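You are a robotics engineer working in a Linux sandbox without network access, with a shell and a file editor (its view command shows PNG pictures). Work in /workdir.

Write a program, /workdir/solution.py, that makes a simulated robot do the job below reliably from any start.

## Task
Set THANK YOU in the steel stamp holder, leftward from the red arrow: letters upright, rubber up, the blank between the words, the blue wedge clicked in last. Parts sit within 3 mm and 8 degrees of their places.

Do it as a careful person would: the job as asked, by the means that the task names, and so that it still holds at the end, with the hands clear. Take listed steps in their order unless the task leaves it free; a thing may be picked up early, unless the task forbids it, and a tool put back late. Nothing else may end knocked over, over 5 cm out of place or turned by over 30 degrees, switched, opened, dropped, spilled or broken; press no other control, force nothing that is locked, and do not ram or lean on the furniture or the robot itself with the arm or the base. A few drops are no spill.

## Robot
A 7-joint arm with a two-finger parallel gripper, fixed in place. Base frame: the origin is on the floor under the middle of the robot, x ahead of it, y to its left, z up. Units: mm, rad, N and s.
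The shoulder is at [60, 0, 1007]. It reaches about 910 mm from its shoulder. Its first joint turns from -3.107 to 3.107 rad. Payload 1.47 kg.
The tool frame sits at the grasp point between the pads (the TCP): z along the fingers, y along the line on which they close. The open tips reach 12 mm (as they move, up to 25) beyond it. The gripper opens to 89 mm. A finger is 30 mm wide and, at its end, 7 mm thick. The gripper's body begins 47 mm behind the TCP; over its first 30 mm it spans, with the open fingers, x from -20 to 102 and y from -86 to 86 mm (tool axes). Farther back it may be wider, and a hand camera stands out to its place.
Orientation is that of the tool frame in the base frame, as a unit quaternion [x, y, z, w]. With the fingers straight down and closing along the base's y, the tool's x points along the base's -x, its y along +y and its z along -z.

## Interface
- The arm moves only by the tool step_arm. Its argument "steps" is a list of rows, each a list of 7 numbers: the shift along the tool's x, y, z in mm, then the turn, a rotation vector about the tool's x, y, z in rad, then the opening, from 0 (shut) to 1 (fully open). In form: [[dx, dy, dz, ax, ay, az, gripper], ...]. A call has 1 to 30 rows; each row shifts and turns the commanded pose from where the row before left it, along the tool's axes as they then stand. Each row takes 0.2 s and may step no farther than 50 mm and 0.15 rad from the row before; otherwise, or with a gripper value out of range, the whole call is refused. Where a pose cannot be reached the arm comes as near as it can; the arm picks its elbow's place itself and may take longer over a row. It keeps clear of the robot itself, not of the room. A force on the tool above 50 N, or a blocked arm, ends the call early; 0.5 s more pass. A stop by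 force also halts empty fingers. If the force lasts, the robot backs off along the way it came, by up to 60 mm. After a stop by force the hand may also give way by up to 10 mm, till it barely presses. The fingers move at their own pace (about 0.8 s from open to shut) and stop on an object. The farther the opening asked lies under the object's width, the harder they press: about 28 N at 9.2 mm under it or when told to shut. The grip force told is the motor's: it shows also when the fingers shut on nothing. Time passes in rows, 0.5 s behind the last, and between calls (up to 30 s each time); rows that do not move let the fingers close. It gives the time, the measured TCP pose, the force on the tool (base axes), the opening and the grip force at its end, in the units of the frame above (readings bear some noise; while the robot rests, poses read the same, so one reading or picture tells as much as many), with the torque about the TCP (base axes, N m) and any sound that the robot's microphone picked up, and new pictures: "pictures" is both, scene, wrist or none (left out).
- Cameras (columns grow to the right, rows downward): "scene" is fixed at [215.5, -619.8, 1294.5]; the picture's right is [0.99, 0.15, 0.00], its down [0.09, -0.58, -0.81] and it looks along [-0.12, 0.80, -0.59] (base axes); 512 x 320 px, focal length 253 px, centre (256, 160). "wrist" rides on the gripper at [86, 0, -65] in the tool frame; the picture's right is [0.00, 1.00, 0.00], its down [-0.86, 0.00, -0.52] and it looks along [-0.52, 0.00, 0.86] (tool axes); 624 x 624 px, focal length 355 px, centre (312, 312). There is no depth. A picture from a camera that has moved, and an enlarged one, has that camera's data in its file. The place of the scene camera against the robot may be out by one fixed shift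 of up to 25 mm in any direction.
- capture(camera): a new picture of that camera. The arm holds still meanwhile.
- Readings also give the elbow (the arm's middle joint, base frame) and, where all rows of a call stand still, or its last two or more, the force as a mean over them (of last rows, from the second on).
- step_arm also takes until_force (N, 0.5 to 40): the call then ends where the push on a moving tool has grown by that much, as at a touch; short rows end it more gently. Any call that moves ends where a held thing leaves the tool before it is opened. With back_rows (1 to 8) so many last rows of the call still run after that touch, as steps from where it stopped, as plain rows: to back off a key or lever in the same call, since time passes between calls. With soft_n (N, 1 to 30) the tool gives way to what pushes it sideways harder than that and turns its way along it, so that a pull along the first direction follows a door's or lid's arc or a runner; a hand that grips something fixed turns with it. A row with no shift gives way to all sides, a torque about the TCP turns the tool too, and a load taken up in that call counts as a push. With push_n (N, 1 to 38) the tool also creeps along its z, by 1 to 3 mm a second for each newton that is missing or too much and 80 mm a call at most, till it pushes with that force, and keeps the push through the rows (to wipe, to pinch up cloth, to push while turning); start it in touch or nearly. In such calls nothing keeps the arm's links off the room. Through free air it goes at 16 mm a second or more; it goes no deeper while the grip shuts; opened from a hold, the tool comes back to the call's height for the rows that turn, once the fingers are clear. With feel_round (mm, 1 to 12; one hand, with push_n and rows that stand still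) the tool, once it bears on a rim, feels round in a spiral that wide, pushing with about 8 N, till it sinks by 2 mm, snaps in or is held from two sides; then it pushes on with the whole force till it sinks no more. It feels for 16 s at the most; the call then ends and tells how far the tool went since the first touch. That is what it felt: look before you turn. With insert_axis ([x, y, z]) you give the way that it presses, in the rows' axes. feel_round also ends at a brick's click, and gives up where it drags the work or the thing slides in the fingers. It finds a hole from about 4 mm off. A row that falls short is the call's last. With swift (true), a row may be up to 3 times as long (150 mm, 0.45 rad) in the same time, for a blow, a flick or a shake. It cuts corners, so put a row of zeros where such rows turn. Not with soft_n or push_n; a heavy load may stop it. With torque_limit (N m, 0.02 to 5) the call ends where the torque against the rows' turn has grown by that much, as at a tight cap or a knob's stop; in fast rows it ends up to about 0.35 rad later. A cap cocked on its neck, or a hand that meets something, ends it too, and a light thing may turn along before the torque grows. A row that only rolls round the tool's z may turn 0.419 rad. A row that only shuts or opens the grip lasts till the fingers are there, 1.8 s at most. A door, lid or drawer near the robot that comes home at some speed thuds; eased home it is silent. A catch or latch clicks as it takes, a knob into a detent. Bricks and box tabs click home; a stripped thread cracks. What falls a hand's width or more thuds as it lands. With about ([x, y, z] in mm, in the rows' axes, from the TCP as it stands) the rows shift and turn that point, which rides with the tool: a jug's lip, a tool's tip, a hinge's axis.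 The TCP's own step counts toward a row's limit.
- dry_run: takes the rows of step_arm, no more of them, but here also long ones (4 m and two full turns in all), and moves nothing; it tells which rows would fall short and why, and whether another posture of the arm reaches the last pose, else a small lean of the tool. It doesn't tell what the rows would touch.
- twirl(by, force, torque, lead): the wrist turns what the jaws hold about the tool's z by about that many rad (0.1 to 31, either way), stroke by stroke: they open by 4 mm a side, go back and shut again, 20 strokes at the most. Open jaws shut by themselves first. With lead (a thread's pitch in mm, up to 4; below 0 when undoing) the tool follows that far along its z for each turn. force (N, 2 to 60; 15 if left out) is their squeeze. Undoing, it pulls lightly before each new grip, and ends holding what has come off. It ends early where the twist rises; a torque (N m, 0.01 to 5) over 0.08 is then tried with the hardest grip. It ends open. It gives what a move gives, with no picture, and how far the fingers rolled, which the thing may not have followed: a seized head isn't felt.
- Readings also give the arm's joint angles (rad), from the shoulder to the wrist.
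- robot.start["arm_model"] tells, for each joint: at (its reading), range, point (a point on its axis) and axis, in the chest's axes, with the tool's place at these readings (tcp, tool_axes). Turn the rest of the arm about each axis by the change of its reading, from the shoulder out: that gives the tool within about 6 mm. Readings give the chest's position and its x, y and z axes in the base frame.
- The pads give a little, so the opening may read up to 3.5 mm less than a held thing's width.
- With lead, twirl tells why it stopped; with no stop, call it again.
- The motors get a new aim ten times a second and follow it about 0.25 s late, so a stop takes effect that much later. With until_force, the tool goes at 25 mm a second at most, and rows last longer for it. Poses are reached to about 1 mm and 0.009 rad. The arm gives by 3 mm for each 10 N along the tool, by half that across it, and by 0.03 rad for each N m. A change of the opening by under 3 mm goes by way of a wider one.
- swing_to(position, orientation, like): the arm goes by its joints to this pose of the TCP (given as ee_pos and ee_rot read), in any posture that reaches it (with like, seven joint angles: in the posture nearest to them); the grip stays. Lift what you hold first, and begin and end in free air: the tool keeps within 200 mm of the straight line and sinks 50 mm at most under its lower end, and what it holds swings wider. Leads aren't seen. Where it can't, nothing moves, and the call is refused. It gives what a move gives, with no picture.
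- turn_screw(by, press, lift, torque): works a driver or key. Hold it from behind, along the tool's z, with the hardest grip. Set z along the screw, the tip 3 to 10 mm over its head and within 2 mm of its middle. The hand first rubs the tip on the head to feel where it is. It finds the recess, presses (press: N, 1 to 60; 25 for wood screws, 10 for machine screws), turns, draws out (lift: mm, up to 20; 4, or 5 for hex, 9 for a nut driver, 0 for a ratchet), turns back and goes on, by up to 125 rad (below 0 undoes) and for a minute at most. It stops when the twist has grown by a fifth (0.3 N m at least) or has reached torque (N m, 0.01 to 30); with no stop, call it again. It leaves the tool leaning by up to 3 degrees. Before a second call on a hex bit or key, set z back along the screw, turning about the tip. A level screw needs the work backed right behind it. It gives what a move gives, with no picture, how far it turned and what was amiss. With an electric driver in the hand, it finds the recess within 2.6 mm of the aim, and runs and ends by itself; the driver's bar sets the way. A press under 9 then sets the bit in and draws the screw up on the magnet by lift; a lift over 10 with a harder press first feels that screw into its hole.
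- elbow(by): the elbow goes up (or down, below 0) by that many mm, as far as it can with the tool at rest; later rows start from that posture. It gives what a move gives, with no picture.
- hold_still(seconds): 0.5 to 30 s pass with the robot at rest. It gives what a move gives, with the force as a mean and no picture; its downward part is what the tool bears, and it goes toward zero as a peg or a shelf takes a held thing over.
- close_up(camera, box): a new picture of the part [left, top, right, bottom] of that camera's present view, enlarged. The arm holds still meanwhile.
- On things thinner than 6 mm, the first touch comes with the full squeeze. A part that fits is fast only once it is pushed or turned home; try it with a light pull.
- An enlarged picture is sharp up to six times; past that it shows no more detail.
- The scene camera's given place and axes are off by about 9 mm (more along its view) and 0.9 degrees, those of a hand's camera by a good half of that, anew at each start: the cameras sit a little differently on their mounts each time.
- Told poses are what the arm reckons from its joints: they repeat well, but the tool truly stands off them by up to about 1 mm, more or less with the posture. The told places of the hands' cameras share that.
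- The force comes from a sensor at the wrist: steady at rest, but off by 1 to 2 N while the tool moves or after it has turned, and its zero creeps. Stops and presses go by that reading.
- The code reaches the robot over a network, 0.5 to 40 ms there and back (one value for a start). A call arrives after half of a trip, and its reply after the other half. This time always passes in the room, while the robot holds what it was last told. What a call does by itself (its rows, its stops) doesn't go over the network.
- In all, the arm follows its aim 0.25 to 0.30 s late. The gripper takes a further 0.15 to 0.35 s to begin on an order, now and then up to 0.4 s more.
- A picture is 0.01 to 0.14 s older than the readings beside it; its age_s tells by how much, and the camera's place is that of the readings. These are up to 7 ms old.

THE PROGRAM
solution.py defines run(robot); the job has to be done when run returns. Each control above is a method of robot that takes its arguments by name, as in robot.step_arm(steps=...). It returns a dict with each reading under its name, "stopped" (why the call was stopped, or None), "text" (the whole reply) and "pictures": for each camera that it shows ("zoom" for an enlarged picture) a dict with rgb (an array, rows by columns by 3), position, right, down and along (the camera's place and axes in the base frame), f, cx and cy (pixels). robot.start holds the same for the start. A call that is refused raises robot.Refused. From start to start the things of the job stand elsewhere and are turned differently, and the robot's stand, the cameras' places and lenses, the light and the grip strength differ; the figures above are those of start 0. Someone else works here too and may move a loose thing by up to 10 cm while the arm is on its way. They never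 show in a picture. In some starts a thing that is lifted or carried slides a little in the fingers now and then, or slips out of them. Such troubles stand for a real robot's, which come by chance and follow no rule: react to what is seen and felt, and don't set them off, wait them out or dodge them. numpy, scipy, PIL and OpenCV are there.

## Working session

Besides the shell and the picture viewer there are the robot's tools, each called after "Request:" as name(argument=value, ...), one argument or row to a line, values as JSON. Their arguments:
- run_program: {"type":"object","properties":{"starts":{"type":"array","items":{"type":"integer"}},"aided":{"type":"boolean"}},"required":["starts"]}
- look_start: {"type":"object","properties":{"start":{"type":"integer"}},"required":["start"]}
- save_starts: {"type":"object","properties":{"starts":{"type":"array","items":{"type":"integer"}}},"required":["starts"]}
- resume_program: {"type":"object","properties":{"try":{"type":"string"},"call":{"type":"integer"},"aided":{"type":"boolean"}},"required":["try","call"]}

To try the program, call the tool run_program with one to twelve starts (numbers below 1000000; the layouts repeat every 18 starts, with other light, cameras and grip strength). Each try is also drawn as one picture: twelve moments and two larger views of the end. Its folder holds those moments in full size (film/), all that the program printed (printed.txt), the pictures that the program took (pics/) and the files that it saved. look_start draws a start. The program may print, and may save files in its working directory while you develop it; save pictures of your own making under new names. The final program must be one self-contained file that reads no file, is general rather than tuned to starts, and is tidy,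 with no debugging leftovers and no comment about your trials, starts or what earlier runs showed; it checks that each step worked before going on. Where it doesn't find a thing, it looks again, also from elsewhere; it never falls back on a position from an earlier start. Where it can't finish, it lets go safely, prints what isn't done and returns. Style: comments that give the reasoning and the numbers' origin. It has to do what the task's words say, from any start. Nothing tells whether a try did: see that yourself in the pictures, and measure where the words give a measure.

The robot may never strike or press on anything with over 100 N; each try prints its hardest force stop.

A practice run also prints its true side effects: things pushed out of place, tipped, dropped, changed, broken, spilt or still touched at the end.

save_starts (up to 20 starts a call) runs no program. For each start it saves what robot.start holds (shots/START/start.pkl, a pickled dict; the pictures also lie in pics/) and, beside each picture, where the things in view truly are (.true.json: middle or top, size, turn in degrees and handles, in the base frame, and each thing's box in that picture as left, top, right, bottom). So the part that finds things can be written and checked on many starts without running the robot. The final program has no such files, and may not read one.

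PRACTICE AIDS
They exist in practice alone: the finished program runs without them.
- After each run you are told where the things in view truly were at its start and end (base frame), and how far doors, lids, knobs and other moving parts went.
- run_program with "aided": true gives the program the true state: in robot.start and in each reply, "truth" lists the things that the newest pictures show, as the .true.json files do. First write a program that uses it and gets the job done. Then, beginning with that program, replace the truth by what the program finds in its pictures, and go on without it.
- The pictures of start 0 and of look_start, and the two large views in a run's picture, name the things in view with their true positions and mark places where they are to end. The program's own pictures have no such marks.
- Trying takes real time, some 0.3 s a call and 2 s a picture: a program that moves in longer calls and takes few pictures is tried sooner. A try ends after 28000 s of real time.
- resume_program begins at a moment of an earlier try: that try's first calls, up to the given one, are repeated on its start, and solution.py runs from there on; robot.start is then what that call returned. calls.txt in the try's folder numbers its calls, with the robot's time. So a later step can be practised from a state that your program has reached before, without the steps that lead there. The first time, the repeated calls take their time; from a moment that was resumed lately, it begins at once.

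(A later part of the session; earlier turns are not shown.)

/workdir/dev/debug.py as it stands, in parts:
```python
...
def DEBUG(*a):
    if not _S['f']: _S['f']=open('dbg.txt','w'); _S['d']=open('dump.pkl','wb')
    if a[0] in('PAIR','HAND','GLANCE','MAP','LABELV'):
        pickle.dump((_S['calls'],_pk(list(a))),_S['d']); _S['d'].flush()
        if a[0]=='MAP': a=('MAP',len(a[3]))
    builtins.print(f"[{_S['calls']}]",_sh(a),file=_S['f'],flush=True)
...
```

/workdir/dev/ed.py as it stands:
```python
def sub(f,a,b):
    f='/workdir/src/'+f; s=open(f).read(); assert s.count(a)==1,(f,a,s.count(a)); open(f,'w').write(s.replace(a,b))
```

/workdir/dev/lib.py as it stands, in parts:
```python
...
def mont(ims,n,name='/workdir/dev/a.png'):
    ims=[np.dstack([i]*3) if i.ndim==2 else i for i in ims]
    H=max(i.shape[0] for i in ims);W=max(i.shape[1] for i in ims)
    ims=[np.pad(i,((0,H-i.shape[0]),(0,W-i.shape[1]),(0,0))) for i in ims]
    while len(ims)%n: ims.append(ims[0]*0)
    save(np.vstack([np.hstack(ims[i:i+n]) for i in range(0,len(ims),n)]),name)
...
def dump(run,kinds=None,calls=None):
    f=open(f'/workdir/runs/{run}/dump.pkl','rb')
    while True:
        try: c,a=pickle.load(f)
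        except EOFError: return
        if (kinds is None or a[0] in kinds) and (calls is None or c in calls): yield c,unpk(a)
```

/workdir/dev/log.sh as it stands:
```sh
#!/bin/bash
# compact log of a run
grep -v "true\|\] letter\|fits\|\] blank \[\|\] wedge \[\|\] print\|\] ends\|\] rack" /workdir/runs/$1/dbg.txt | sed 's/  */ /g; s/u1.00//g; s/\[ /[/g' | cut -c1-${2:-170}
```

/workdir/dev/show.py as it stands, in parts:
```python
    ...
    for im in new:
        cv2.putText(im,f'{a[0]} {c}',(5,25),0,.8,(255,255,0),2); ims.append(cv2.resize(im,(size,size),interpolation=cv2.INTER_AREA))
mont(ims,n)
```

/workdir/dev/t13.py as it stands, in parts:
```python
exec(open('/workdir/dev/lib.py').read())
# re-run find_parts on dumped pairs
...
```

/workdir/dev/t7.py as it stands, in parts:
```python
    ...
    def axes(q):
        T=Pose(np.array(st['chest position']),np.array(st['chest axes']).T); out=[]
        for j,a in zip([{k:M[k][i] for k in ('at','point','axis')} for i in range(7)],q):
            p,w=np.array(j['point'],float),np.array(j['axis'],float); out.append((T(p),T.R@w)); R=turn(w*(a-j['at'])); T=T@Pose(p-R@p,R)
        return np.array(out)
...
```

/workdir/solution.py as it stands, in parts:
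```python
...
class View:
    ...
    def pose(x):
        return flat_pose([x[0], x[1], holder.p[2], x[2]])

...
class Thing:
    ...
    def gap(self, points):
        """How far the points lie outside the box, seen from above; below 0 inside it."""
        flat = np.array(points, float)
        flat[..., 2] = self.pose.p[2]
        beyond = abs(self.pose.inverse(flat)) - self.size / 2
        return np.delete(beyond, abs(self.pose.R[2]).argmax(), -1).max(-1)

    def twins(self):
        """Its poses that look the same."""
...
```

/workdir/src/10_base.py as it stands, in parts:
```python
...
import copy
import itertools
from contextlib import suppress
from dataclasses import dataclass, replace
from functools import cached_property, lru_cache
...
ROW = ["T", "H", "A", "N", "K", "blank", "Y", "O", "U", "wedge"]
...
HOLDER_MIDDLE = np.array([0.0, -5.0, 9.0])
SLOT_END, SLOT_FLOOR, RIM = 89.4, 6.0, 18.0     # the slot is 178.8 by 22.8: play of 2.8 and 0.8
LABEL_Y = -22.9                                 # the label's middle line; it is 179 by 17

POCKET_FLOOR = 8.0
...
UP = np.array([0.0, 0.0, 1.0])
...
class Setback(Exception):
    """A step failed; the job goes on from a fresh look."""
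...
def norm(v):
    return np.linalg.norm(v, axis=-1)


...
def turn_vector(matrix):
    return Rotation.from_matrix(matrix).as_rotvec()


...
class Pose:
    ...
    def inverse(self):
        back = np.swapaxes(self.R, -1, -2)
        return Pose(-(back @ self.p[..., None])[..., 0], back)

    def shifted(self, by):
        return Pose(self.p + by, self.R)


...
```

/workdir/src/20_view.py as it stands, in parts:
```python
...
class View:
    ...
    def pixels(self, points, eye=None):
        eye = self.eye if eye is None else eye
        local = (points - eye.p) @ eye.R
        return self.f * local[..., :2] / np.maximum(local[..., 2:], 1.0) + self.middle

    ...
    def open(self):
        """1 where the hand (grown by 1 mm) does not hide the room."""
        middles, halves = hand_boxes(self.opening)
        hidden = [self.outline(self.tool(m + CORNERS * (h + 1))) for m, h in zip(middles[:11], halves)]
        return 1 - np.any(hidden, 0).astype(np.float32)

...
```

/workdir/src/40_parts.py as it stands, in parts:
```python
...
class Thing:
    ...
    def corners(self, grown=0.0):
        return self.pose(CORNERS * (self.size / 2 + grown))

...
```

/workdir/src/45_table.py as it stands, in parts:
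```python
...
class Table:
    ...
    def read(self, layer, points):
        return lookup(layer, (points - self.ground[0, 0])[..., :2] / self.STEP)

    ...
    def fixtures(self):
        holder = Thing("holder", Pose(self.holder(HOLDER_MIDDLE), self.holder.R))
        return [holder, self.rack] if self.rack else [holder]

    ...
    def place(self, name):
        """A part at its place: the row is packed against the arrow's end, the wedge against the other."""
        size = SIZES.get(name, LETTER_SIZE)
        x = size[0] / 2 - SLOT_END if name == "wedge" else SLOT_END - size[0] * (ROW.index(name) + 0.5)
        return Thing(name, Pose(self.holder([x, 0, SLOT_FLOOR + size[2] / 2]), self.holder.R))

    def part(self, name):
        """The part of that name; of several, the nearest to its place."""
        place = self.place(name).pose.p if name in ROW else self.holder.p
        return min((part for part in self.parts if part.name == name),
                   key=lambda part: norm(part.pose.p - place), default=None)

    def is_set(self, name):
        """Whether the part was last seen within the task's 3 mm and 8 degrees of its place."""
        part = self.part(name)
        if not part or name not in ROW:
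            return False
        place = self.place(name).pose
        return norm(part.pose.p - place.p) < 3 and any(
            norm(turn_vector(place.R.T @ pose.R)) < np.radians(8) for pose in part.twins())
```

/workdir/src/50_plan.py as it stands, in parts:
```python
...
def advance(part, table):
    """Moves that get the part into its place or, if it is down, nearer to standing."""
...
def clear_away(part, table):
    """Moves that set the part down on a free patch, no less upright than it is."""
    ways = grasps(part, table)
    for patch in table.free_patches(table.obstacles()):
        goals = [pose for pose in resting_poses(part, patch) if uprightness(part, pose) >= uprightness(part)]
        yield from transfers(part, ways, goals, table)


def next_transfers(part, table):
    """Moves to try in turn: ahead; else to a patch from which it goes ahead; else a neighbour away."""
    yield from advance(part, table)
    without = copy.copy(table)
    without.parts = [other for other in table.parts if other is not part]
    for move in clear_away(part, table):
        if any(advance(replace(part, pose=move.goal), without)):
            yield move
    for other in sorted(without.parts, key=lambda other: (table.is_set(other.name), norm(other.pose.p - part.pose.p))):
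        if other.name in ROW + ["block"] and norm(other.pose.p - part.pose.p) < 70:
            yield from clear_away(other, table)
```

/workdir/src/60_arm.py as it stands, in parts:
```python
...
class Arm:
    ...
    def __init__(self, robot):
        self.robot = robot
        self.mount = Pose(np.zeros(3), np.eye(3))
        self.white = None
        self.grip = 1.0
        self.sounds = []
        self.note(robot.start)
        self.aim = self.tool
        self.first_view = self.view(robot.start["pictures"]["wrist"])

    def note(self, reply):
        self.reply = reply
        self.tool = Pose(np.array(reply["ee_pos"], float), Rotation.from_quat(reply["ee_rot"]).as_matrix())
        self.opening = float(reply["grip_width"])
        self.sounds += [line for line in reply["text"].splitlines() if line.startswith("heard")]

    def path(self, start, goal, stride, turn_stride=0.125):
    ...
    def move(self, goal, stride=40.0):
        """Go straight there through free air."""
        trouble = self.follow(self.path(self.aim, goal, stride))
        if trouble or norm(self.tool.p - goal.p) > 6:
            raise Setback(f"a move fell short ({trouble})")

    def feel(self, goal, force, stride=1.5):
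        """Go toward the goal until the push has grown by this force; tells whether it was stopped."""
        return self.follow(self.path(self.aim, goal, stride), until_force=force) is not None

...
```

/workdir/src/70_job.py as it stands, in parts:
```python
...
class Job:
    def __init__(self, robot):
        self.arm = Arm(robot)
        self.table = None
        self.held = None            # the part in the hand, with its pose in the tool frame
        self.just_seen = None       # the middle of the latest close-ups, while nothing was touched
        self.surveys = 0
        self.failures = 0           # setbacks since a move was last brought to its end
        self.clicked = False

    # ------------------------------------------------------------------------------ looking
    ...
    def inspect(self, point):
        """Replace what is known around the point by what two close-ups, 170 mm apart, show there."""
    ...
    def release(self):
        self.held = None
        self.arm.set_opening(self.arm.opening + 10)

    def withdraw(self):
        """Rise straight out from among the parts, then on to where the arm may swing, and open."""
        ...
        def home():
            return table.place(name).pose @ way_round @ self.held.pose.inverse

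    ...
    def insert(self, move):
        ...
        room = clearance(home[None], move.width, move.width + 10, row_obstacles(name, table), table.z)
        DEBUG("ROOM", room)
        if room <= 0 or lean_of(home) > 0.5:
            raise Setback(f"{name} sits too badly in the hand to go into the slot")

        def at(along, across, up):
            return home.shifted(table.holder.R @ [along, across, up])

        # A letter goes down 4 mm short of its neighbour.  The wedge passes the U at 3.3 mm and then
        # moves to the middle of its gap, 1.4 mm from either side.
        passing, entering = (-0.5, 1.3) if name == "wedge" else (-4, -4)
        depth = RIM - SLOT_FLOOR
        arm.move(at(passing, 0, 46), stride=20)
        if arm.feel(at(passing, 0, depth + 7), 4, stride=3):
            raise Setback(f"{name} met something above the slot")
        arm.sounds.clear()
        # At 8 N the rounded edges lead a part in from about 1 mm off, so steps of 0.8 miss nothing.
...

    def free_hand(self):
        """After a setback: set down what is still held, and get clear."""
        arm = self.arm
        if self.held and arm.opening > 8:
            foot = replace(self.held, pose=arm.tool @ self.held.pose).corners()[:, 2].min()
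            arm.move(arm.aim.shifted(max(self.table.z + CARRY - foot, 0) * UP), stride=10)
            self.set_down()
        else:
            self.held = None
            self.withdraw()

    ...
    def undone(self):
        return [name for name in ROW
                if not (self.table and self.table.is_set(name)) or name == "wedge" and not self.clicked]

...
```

```bash
cd /workdir; for r in 017_start6 017_start0; do echo == $r; dev/log.sh $r 130 | grep "CAL\|MOVE\|ENTER\|STOP\|PRINT\|DOWN\|REFUSED\|TEXT\|CPU" | sed 's/\] -\?[0-9.]* -\?[0-9.]* -\?[0-9.]* $/]/'; grep -A1 "STOP" runs/$r/dbg.txt | grep true; awk '/MOVE wedge True/{n++} n>0' runs/$r/dbg.txt | grep "true\|PRESS\|PULL\|ROW\|HAND\|ROOM\|fits" | sed 's/  */ /g' | cut -c1-230; done
```

```text
== 017_start6
[18] CAL 7 [-1.68 6.89 13.77] [6.11 3.44 -0.82] [487.79 417.46 767.92] 0.39
[81] MOVE T True 22.00 34.00 0.00 [-9. 0. 25.2] [548.7 364.08 781.92]
[96] ENTER 0 [-4.06 -0.18 -0.06]
[109] MOVE H True 22.00 34.00 0.00 [9. 0. 25.2] [535.38 376.84 781.92]
[124] ENTER 0 [-4.58 0.36 -0.8 ]
[137] MOVE A True 22.00 34.00 0.00 [-9. 0. 25.2] [523.2 389.42 781.92]
[152] ENTER 0 [-4.17 -0.41 3.06]
[165] MOVE N True 22.00 28.00 14.00 [7.8 0. 31.13] [510.45 402.2 781.92]
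[180] ENTER 0 [-3.78 0.23 -0.03]
[193] MOVE K True 22.00 34.00 -14.00 [13.16 0. 25.91] [498.04 414.57 781.92]
[208] ENTER 0 [-4.18 -0.08 2.91]
[221] MOVE blank True 22.00 34.00 0.00 [-9. 0. 26.2] [484.82 427.09 780.92]
[237] ENTER 0 [-4.19 -0.13 10.71]
[239] ENTER 0.80 [-3.35 2.14 12.21]
[241] ENTER -0.80 [-4.05 -0.41 0.51]
[255] MOVE Y True 22.00 34.00 0.00 [9. -0. 25.2] [471.84 440.34 781.92]
[270] ENTER 0 [-4.31 0.11 -0.19]
[283] MOVE O True 22.00 34.00 0.00 [-9. -0. 25.2] [459.34 452.59 781.92]
[298] ENTER 0 [-4.25 -0.04 -0. ]
[312] MOVE U True 22.00 34.00 0.00 [9. 0. 25.2] [446.74 465.41 781.92]
[327] ENTER 0 [-4.98 -0.14 0.12]
[344] MOVE wedge False 22.00 34.00 56.00 [-10.34 0. 25.54] [271.34 500.98 776.92]
[354] STOP step_arm stopped in row 12: the held thing left the tool; the commanded pose is now the measured one
[354] PRINT Looking again: a move fell short (stopped in row 12: the held thing left the tool; the commanded pose is now the measu
[378] MOVE wedge False 22.00 28.00 50.00 [-9.48 0. 25.97] [391.34 360.98 776.92]
[391] DOWN [0.25 -0.4 0.2 ]
[406] MOVE wedge True 22.00 34.00 0.00 [-11. 0. 24.2] [433.25 479.08 782.92]
[415] STOP step_arm stopped in row 18: the held thing left the tool; the commanded pose is now the measured one
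[415] PRINT Looking again: a move fell short (stopped in row 18: the held thing left the tool; the commanded pose is now the measu
[447] MOVE wedge True 22.00 34.00 0.00 [-11. 0. 24.2] [433.65 479.2 782.92]
[462] ENTER 0 [1.59 0.45 12.13]
[464] ENTER 0.80 [1.52 0.8 11.93]
[466] TEXT step_arm heard: snap
[466] ENTER -0.80 [1.03 -1.11 0.03] 1.20 -0.70 1.30 heard: snap
[482] PRINT THANK YOU is set and the wedge has clicked in.
[482] CPU 130.35
[354]    true blue wedge 383.00 508.00 767.00 -57.00 90
[415]    true blue wedge 415.00 366.00 778.00 -8.00 0
[412] true blue wedge 392.00 363.00 794.00 -90.00 0
[413] true blue wedge 393.00 362.00 840.00 -90.00 0
[415] true blue wedge 415.00 366.00 778.00 -8.00 0
[431] ROW 2 N [-0.1 -0.2] A [-0.1 -0.2] H [-0.1 -0.2] T [-0. 0.4] K [-0.1 0.1] blank [ 0.1 -0.2] O [-0.6 0.2] U [-1. 0.1] Y [-0.3 0.1]
[435] ROW 2 O [-0.6 0.2] K [-0.2 0.1] U [-1. 0.1] Y [-0.3 0.1] blank [ 0.3 -0.3] N [-0.1 -0.2] A [-0.1 -0.2] H [-0.1 -0.2] T [-0. 0.4]
[439] ROW 2 O [-0.6 0.2] K [-0.2 0.1] U [-1. 0.1] Y [-0.3 0.1] blank [ 0.3 -0.3] N [-0.1 -0.2] A [-0.1 -0.2] H [-0.1 -0.2] T [-0. 0.4]
[447] ROW 2 O [-0.6 0.2] K [-0.2 0.1] U [-1. 0.1] Y [-0.3 0.1] blank [ 0.3 -0.3] N [-0.1 -0.2] A [-0.1 -0.2] H [-0.1 -0.2] T [-0. 0.4]
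[452] true blue wedge 415.00 365.00 778.00 -4.00 1
[453] true blue wedge 415.00 365.00 792.00 -4.00 1
[454] true blue wedge 415.00 364.00 840.00 -4.00 1
[456] true blue wedge 491.00 381.00 850.00 136.00 1
[458] fits 0.85 1.00 0.84 1.00 0.83 1.00 0.68 0.99
[458] HAND wedge[491.4 379.9 849. ]y-45u1.00 [-0.39 -0.47 -0.16] -0.61 22.00
[458] ROOM [4.17]
[459] true blue wedge 432.00 480.00 830.00 136.00 1
[460] true blue wedge 433.00 480.00 803.00 136.00 2
[461] true blue wedge 434.00 479.00 801.00 136.00 2
[462] true blue wedge 434.00 479.00 796.00 136.00 1
[463] true blue wedge 434.00 479.00 800.00 136.00 1
[464] true blue wedge 434.00 480.00 796.00 136.00 1
[465] true blue wedge 433.00 479.00 802.00 136.00 1
[466] true letter n block 509.00 402.00 783.00 -45.00 0
[466] true letter y block 471.00 441.00 783.00 -45.00 0
[466] true letter u block 445.00 466.00 783.00 -45.00 0
[466] true blue wedge 433.00 479.00 784.00 136.00 0
[467] PRESS 10 [425.8 485.6 808. ] 0.30 -0.60 0.70 heard: snap
[468] PULL [425.8 485.6 808. ] 0.20 -0.40 0.30 heard: snap
[469] PULL [425.9 485.6 808. ] 0.60 0.30 -2.30 heard: snap
[470] PULL [425.9 485.6 808. ] 0.70 0.70 -4.70 heard: snap
[471] true letter a block 522.00 390.00 783.00 -45.00 0
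[471] true letter n block 510.00 402.00 783.00 -45.00 0
[471] true letter y block 472.00 441.00 783.00 -45.00 0
[471] true letter u block 446.00 467.00 783.00 -45.00 0
[471] true steel stamp holder 488.00 418.00 769.00 -45.00 0
[471] PRESS [426.2 486.1 808. ] -0.70 -1.10 -0.30 heard: snap
[478] ROW 2 O [-0.6 0.2] U [-1. 0.1] K [-0.2 0.1] Y [-0.3 0. ] wedge [0.3 0. ] blank [-0.3 -0.3] N [-0.1 -0.2] A [-0.1 -0.2] H [-0.1 -0.2] T [-0. 0.4]
[482] ROW 2 A [-0.1 -0.2] N [-0.1 -0.2] H [-0.1 -0.2] T [-0.1 0.4] K [-0.1 0.1] blank [ 0. -0.3] O [-0.6 0.2] U [-1. 0.1] Y [-0.3 0. ] wedge [0.3 0. ]
== 017_start0
[22] CAL 7 [0. 0.99 -2.67] [1.63 4.4 2.48] [346.54 417.34 768.99] 0.12
[81] MOVE T True 22.00 34.00 0.00 [-9. -0. 25.2] [406.57 364.23 782.99]
[96] ENTER 0 [-4.7 -0.52 0.18]
[109] MOVE H True 22.00 34.00 0.00 [-9. 0. 25.2] [394.65 376.82 782.99]
[124] ENTER 0 [-3.56 0.08 0.11]
[137] MOVE A True 22.00 34.00 0.00 [-9. 0. 25.2] [381.94 389.46 782.99]
[152] ENTER 0 [-3.8 -0.01 0.1 ]
[166] MOVE N True 22.00 34.00 0.00 [-9. -0. 25.2] [368.96 402.32 782.99]
[181] ENTER 0 [-4.24 -0.01 -0.16]
[194] MOVE K True 22.00 34.00 0.00 [-9. 0. 25.2] [356.52 415.12 782.99]
[209] ENTER 0 [-3.79 -0.29 -0.03]
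[222] MOVE blank True 22.00 34.00 0.00 [-9. 0. 26.2] [343.72 427.71 781.99]
[237] ENTER 0 [-4.66 -0.28 0.39]
[250] MOVE Y True 22.00 34.00 0.00 [-9. 0. 25.2] [331.24 440.59 782.99]
[265] ENTER 0 [-3.86 -0.22 0.26]
[279] MOVE O True 22.00 34.00 0.00 [-9. 0. 25.2] [318.24 453.21 782.99]
[294] ENTER 0 [-3.44 -0.22 0.01]
[308] MOVE U True 22.00 34.00 0.00 [-9. 0. 25.2] [305.53 466. 782.99]
[323] ENTER 0 [-4.25 -0.29 0.09]
[340] MOVE wedge True 22.00 34.00 0.00 [-11. 0. 24.2] [292.63 479.68 783.99]
[355] ENTER 0 [1.54 0.06 12.07]
[357] ENTER 0.80 [0.9 0.41 12.27]
[359] TEXT step_arm heard: snap
[359] ENTER -0.80 [0.34 -0.59 0.17] -0.70 0.70 0.10 heard: snap
[364] TEXT step_arm heard: pop
[365] TEXT step_arm heard: snap
[375] PRINT THANK YOU is set and the wedge has clicked in.
[375] CPU 83.52
[346] true blue wedge 641.00 59.00 793.00 -167.00 0
[347] true blue wedge 640.00 59.00 839.00 -167.00 0
[348] true blue wedge 641.00 59.00 839.00 -167.00 0
[349] true blue wedge 351.00 380.00 850.00 -45.00 0
[351] fits 0.84 1.00 0.83 1.00 0.81 1.00 0.68 1.00
[351] HAND wedge[351.5 379.7 849.7]y135u1.00 [-0.56 0.22 -0.18] -1.26 22.00
[351] ROOM [4.53]
[352] true blue wedge 291.00 480.00 829.00 -45.00 1
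[353] true blue wedge 292.00 480.00 803.00 -45.00 1
[354] true blue wedge 293.00 479.00 801.00 -45.00 1
[355] true blue wedge 293.00 479.00 796.00 -45.00 1
[356] true blue wedge 293.00 479.00 801.00 -45.00 1
[357] true blue wedge 293.00 479.00 796.00 -45.00 1
[358] true blue wedge 293.00 478.00 801.00 -45.00 1
[359] true letter y block 330.00 440.00 783.00 -45.00 0
[359] true blue wedge 292.00 479.00 784.00 -45.00 0
[360] PRESS 10 [284.9 486.2 809.3] -0.10 1.40 -0.10 heard: snap
[361] PULL [284.9 486.2 809.3] -0.10 1.10 -0.30 heard: snap
[362] true letter n block 368.00 402.00 783.00 135.00 0
[362] true blank stamp block 343.00 427.00 782.00 -45.00 0
[362] true letter o block 317.00 453.00 783.00 135.00 0
[362] true blue wedge 292.00 478.00 784.00 -45.00 0
[362] PULL [284.7 485.7 809.3] 0.10 3.10 -2.00 heard: snap
[363] PULL [284.7 485.6 809.3] -1.00 1.80 -4.00 heard: snap
[364] PRESS [285.1 485.4 809.5] -0.20 0.00 -0.20 heard: snap heard: pop
[371] ROW 2 O [-0.2 -0.1] U [-0.3 0.3] K [-0.1 -0.1] Y [-0.2 -0.1] wedge [0.3 0. ] blank [-0.3 -0.3] A [-0.1 0.1] N [-0.1 -0.1] H [-0.1 0. ] T [-0.1 0.3]
[375] ROW 2 A [-0.1 0.1] H [-0. 0.] N [-0.1 -0.1] T [-0. 0.3] K [-0. -0.1] blank [ 0. -0.2] O [-0.2 -0.1] U [-0.3 0.3] Y [-0.2 -0.1] wedge [0.3 0. ]
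```

View /workdir/runs/017_start6/film.png

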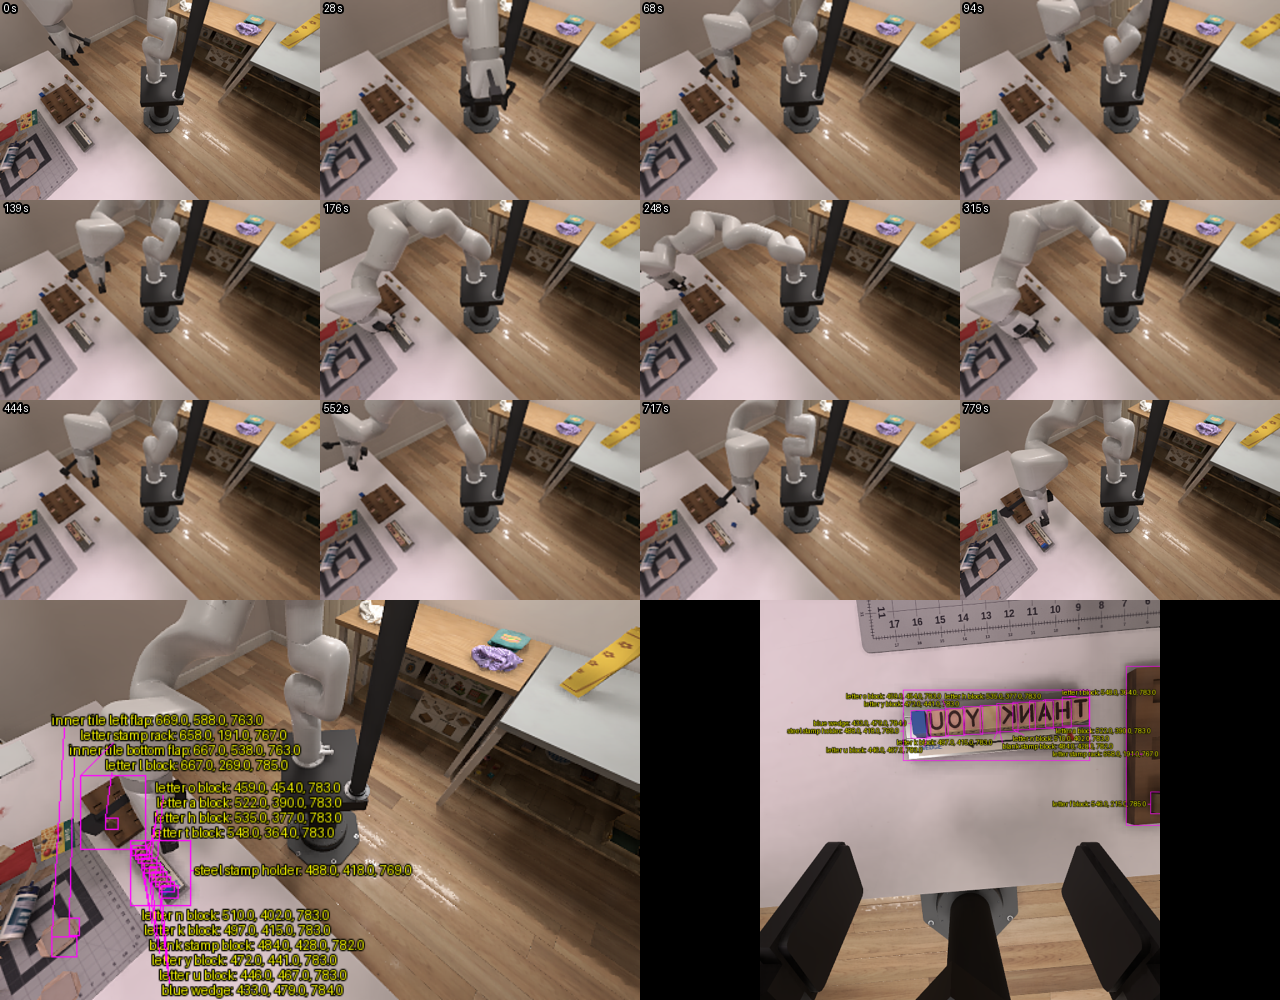

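```bash
cd /workdir && python - <<'EOF'
exec(open('/workdir/dev/lib.py').read())
ims=[]
for c,a in dump('017_start6',['PAIR','GLANCE','HAND'],set(range(340,460))):
    vs=a[1] if a[0]=='PAIR' else [a[1]]; parts=a[3] if a[0]=='PAIR' else [a[2]]
    for v in vs:
        for p in parts:
            if p.name=='wedge':
                px=v.pixels(p.corners(3)); m=px.mean(0); s=np.ptp(px,axis=0).max()
                im=cv2.getRectSubPix(v.rgb,(int(s),int(s)),tuple(m)); im=np.ascontiguousarray(cv2.resize(255*(im/255)**.6,(300,300),interpolation=cv2.INTER_CUBIC).clip(0,255).astype(np.uint8)); cv2.putText(im,f'{a[0]} {c}',(5,20),0,.6,(255,255,0)); ims.append(im)
mont(ims[:18],6)
EOF
grep "true blue" runs/017_start6/dbg.txt | head -24 | sed 's/  */ /g;s/true blue wedge//' | tr '\n' ';'
```

```text
[1]  816.00 128.00 767.00 35.00 90;[349]  817.00 129.00 767.00 9.00 90;[350]  816.00 129.00 782.00 -27.00 90;[351]  816.00 129.00 829.00 -27.00 90;[353]  527.00 327.00 843.00 20.00 146;[354]  383.00 508.00 767.00 -57.00 90;[383]  383.00 508.00 767.00 -86.00 90;[384]  382.00 507.00 782.00 -73.00 90;[385]  382.00 507.00 829.00 -43.00 90;[386]  382.00 507.00 829.00 -42.00 90;[387]  386.00 430.00 842.00 -93.00 40;[388]  392.00 362.00 839.00 -90.00 0;[390]  392.00 362.00 785.00 -90.00 0;[391]  392.00 362.00 778.00 -90.00 0;[412]  392.00 363.00 794.00 -90.00 0;[413]  393.00 362.00 840.00 -90.00 0;[415]  415.00 366.00 778.00 -8.00 0;[452]  415.00 365.00 778.00 -4.00 1;[453]  415.00 365.00 792.00 -4.00 1;[454]  415.00 364.00 840.00 -4.00 1;[456]  491.00 381.00 850.00 136.00 1;[459]  432.00 480.00 830.00 136.00 1;[460]  433.00 480.00 803.00 136.00 2;[461]  434.00 479.00 801.00 136.00 2;
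```

View /workdir/dev/a.png

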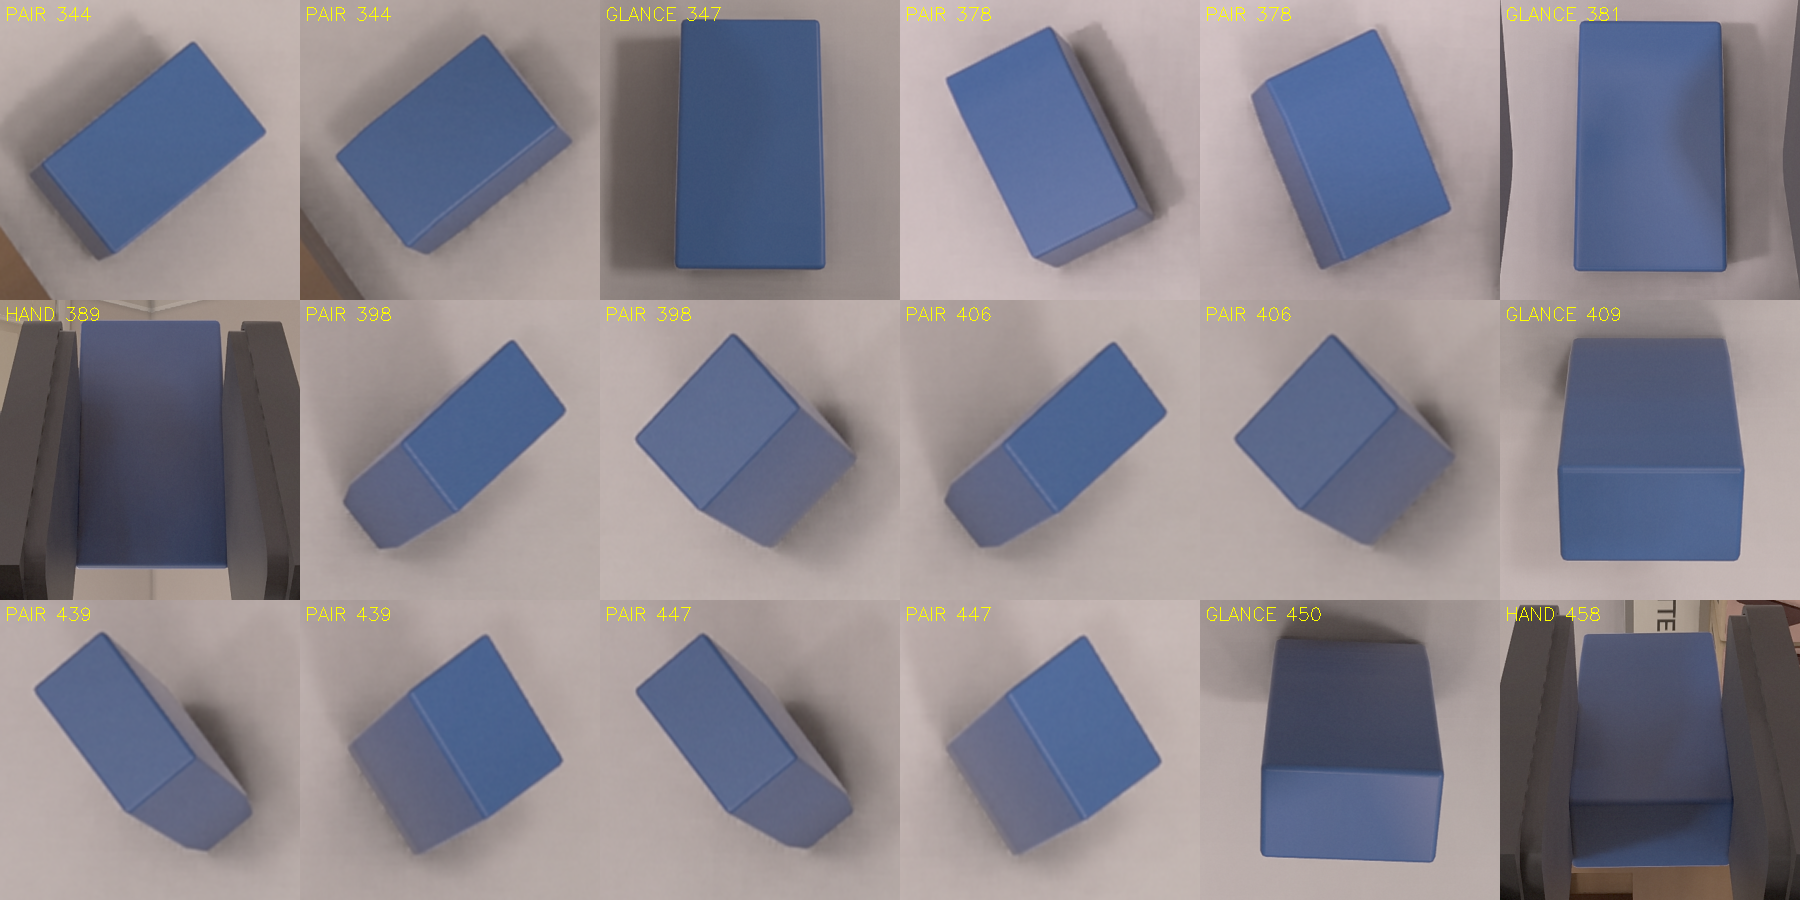

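```bash
cd /workdir && python - <<'EOF'
exec(open('dev/ed.py').read())
sub('60_arm.py','''        self.sounds = []
''','''        self.latched = False        # the wedge snaps as its catch takes, and pops as it comes out
''')
sub('60_arm.py','''        self.sounds += [line for line in reply["text"].splitlines() if line.startswith("heard")]
''','''        for sound in re.findall("snap|click|pop", " ".join(re.findall("heard.*", reply["text"]))):
            self.latched = sound != "pop"
''')
sub('10_base.py','import itertools\n','import itertools\nimport re\n')
s=open('src/70_job.py').read()
a=s.index('        # A letter goes down 4 mm short'); b=s.index('    def free_hand(self):')
s=s[:a]+'''        # The part comes down 4 mm short of its neighbour; the wedge then goes to the middle of its gap.
        depth, along = RIM - SLOT_FLOOR, -4.0
        arm.move(at(along, 0, 46), stride=20)
        if arm.feel(at(along, 0, depth + 7), 4, stride=3):
            raise Setback(f"{name} met something above the slot")
        if name == "wedge":
            along = (END_PLAY + table.offset("U")[0]) / 2
        # At 8 N a letter's chamfer leads it in from 1 mm off.  The wedge has only the slot's play, and
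        # is taken a little farther from the end wall each time.
        for count, across in enumerate((0, -0.7, 0.7, -1.3, 1.3, -0.35, 0.35, -1, 1, 0, -1.8, 1.8, -2.5, 2.5)):
            arm.move(at(along + 0.12 * count, across, depth + 4), stride=2)
            arm.feel(at(along + 0.12 * count, across, -7), 8, stride=0.8)
            DEBUG("ENTER", across, (arm.tool.p - home.p) @ table.holder.R, int(np.sign(arm.tool.R[:, 1] @ table.holder.R[:, 1])))
            if arm.latched or arm.tool.p[2] - home.p[2] < depth - 5:
                break
        else:
            raise Setback(f"{name} did not find the slot")
        if name == "wedge":
            self.press_wedge()
        else:
            self.close_up_row(home, 2.5 if name == "U" else 1.2)
        table.parts.append(replace(self.held, pose=arm.tool @ self.held.pose))
        self.release()
        self.withdraw()
        self.inspect(table.place(ROW[np.clip(ROW.index(name) - 1, 1, 7)]).pose.p)

    def close_up_row(self, home, beyond):
        """Lift the part off the slot's floor and push it to the row, by little more than it should need.

        The holder stands loose and slides at about 4 N.
        """
        arm, ahead = self.arm, self.table.holder.R[:, 0]
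        arm.move(arm.aim.shifted(1.5 * UP))
        for force in (3, 4.5):      # the sensor's drift or the slot's wall may end the first push early
            arm.feel(arm.aim.shifted(((home.p - arm.aim.p) @ ahead + beyond) * ahead), force, stride=0.5)
            DEBUG("SLIDE", (arm.tool.p - home.p) @ self.table.holder.R, arm.reply["stopped"] is not None)
            if (home.p - arm.tool.p) @ ahead < 0.8:
                break

    def press_wedge(self):
        """It clicks in at under 8 N as a rule; the fingers hold it against some 25."""
        for force in (14, 22):
            if not self.arm.latched:
                self.arm.feel(self.arm.aim.shifted(-12 * UP), force, stride=0.8)
                DEBUG("PRESS", force, self.arm.tool.p)
        if not self.arm.latched:
            raise Setback("the wedge did not click")

'''+s[b:]
s=s.replace('self.close_up_row','self.push_to_row').replace('def close_up_row','def push_to_row')
open('src/70_job.py','w').write(s)
sub('70_job.py','        self.clicked = False\n','')
sub('70_job.py','not self.clicked]','not self.arm.latched]')
sub('10_base.py','''SLOT_END, SLOT_FLOOR, RIM = 89.4, 6.0, 18.0     # the slot is 178.8 by 22.8: play of 2.8 and 0.8
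''','''SLOT_END, SLOT_FLOOR, RIM = 89.4, 6.0, 18.0     # the slot is 178.8 by 22.8
END_PLAY = 2.8                                  # what the ten parts leave of its length
''')
s=open('src/45_table.py').read()
a=s.index('    def is_set(self, name):')
s=s[:a]+'''    def offset(self, name):
        """Where the part was last seen, from its place and in the holder's axes."""
        return self.place(name).pose.inverse(self.part(name).pose.p)

    def is_set(self, name):
        """Whether it is within the task's 3 mm and 8 degrees; the U must also leave the wedge room."""
        if name not in ROW or not self.part(name):
            return False
        if name == "U" and not self.is_set("wedge") and END_PLAY + self.offset(name)[0] < 1:
            return False
        return norm(self.offset(name)) < 3 and any(
            norm(turn_vector(self.holder.R.T @ pose.R)) < np.radians(8) for pose in self.part(name).twins())


'''
open('src/45_table.py','w').write(s)
sub('50_plan.py','''    """Moves to try in turn: ahead; else to a patch from which it goes ahead; else a neighbour away."""
    yield from advance(part, table)
    without = copy.copy(table)
    without.parts = [other for other in table.parts if other is not part]
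''','''    """Moves to try in turn: what is in the slot too soon, out of it; the part ahead; the part to a
    patch from which it goes ahead; a neighbour out of the way."""
    without = copy.copy(table)
    without.parts = [other for other in table.parts if other is not part]
    done = list(itertools.takewhile(table.is_set, ROW))
    for other in sorted(without.parts, key=lambda other: table.holder.inverse(other.pose.p)[0]):
        if other.name not in done and table.fixtures[0].gap(other.pose.p) < 0:
            yield from clear_away(other, table)
    yield from advance(part, table)
''')
EOF
cat src/*.py dev/debug.py > solution.py; grep -n "PAIR" runs/017_start6/dbg.txt | awk -F'[][]' '$2>325 && $2<350' | cut -c1-100
```

```text
359:[336] PAIR   [459.07 453.3  758.92] O[458.9 453.2 781.9]y134u1.00 Y[471.7 440.1 781.9]y-46u1.00 
368:[340] PAIR   [522.61 388.73 758.92] N[510.2 401.6 781.9]y-45u1.00 A[522.9 388.8 781.9]y-45u1.00 
371:[344] PAIR   [816.5  127.27 758.92] wedge[817.  127.5 765.9]y139u0.00 
```

Request:
resume_program(
  try="017_start6",
  call=340,
  aided=true,
)

```text
start 6: the program ran to its end; ended at 746 s after 134 calls; force stops 0; side effects: none; picture: runs/018_start6/film.png
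truly, at the start (base frame, mm): letter t block middle [468.0, 251.0, 777.0], turned -119.0 degrees; letter h block middle [472.0, 197.0, 777.0], turned -57.0 degrees; letter a block middle [498.0, 300.0, 777.0], turned -165.0 degrees; letter n block middle [803.0, 93.0, 777.0], turned -38.0 degrees; letter k block middle [776.0, 58.0, 777.0], turned -132.0 degrees; blank stamp block middle [581.0, 85.0, 776.0], turned 48.0 degrees; letter y block middle [658.0, 13.0, 777.0], turned 36.0 degrees; letter o block middle [407.0, 331.0, 777.0], turned 150.0 degrees; letter u block middle [693.0, -16.0, 777.0], turned 12.0 degrees; blue wedge middle [816.0, 128.0, 767.0], turned 35.0 degrees; letter f block middle [546.0, 215.0, 785.0], turned -45.0 degrees; letter e block middle [658.0, 191.0, 785.0], turned -45.0 degrees; letter stamp rack middle [658.0, 191.0, 767.0], turned -45.0 degrees; letter l block middle [667.0, 269.0, 785.0], turned -45.0 degrees; steel stamp holder middle [488.0, 417.0, 769.0], turned -45.0 degrees
truly, at the end (base frame, mm): letter t block middle [548.0, 364.0, 783.0], turned -45.0 degrees; letter h block middle [535.0, 377.0, 783.0], turned 135.0 degrees; letter a block middle [522.0, 389.0, 783.0], turned -45.0 degrees; letter n block middle [510.0, 402.0, 783.0], turned -45.0 degrees; letter k block middle [497.0, 415.0, 783.0], turned -45.0 degrees; blank stamp block middle [484.0, 428.0, 782.0], turned -45.0 degrees; letter y block middle [472.0, 441.0, 783.0], turned -45.0 degrees; letter o block middle [459.0, 454.0, 783.0], turned -45.0 degrees; letter u block middle [446.0, 466.0, 783.0], turned -45.0 degrees; blue wedge middle [433.0, 479.0, 784.0], turned -45.0 degrees; steel stamp holder middle [488.0, 417.0, 769.0], turned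 -45.0 degrees; letter f block middle [546.0, 215.0, 785.0], turned -45.0 degrees; letter l block middle [667.0, 269.0, 785.0], turned -45.0 degrees; inner tile bottom flap middle [667.0, 538.0, 763.0], turned to 12.1 degrees (shut 180.0, open 0.0); letter stamp rack middle [658.0, 191.0, 767.0], turned -45.0 degrees; inner tile left flap middle [669.0, 588.0, 763.0], turned to 16.1 degrees (shut 180.0, open 0.0)
truly, parts that move: inner tile bottom flap turns from 180 (shut) to 0 (open) degrees: 12.1 at the start, 12.1 to 12.1 on the way, 12.1 at the end; inner tile left flap turns from 180 (shut) to 0 (open) degrees: 16.1 at the start, 16.1 to 16.1 on the way, 16.1 at the end; outer tile bottom flap turns from 180 (shut) to 0 (open) degrees: 10.1 at the start, 10.1 to 10.1 on the way, 10.1 at the end; outer tile right flap turns from 180 (shut) to 0 (open) degrees: 14.1 at the start, 14.1 to 14.1 on the way, 14.1 at the end
Looking again: a move fell short (stopped in row 12: the held thing left the tool; the commanded pose is now the measured one).
THANK YOU is set and the wedge has clicked in.
```

```bash
cd /workdir && ls runs | tail -5 && grep "true blue" runs/018_start6/dbg.txt | tail -8; wc -l src/*.py dev/debug.py
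```

```text
016_start6
016_start7
017_start0
017_start6
018_start6
[114]    true blue wedge 491.00 381.00 851.00 -44.00 0
[116]    true blue wedge 492.00 381.00 851.00 -44.00 0
[117]    true blue wedge 430.00 483.00 827.00 -45.00 2
[118]    true blue wedge 430.00 483.00 801.00 -45.00 2
[119]    true blue wedge 433.00 480.00 797.00 -45.00 2
[120]    true blue wedge 434.00 480.00 796.00 -45.00 2
[121]    true blue wedge 433.00 478.00 797.00 -45.00 2
[122]    true blue wedge 433.00 479.00 784.00 -45.00 0
  240 src/10_base.py
   98 src/20_view.py
  124 src/30_label.py
  314 src/40_parts.py
  132 src/45_table.py
  139 src/50_plan.py
  121 src/60_arm.py
  404 src/70_job.py
   59 dev/debug.py
 1631 total
```

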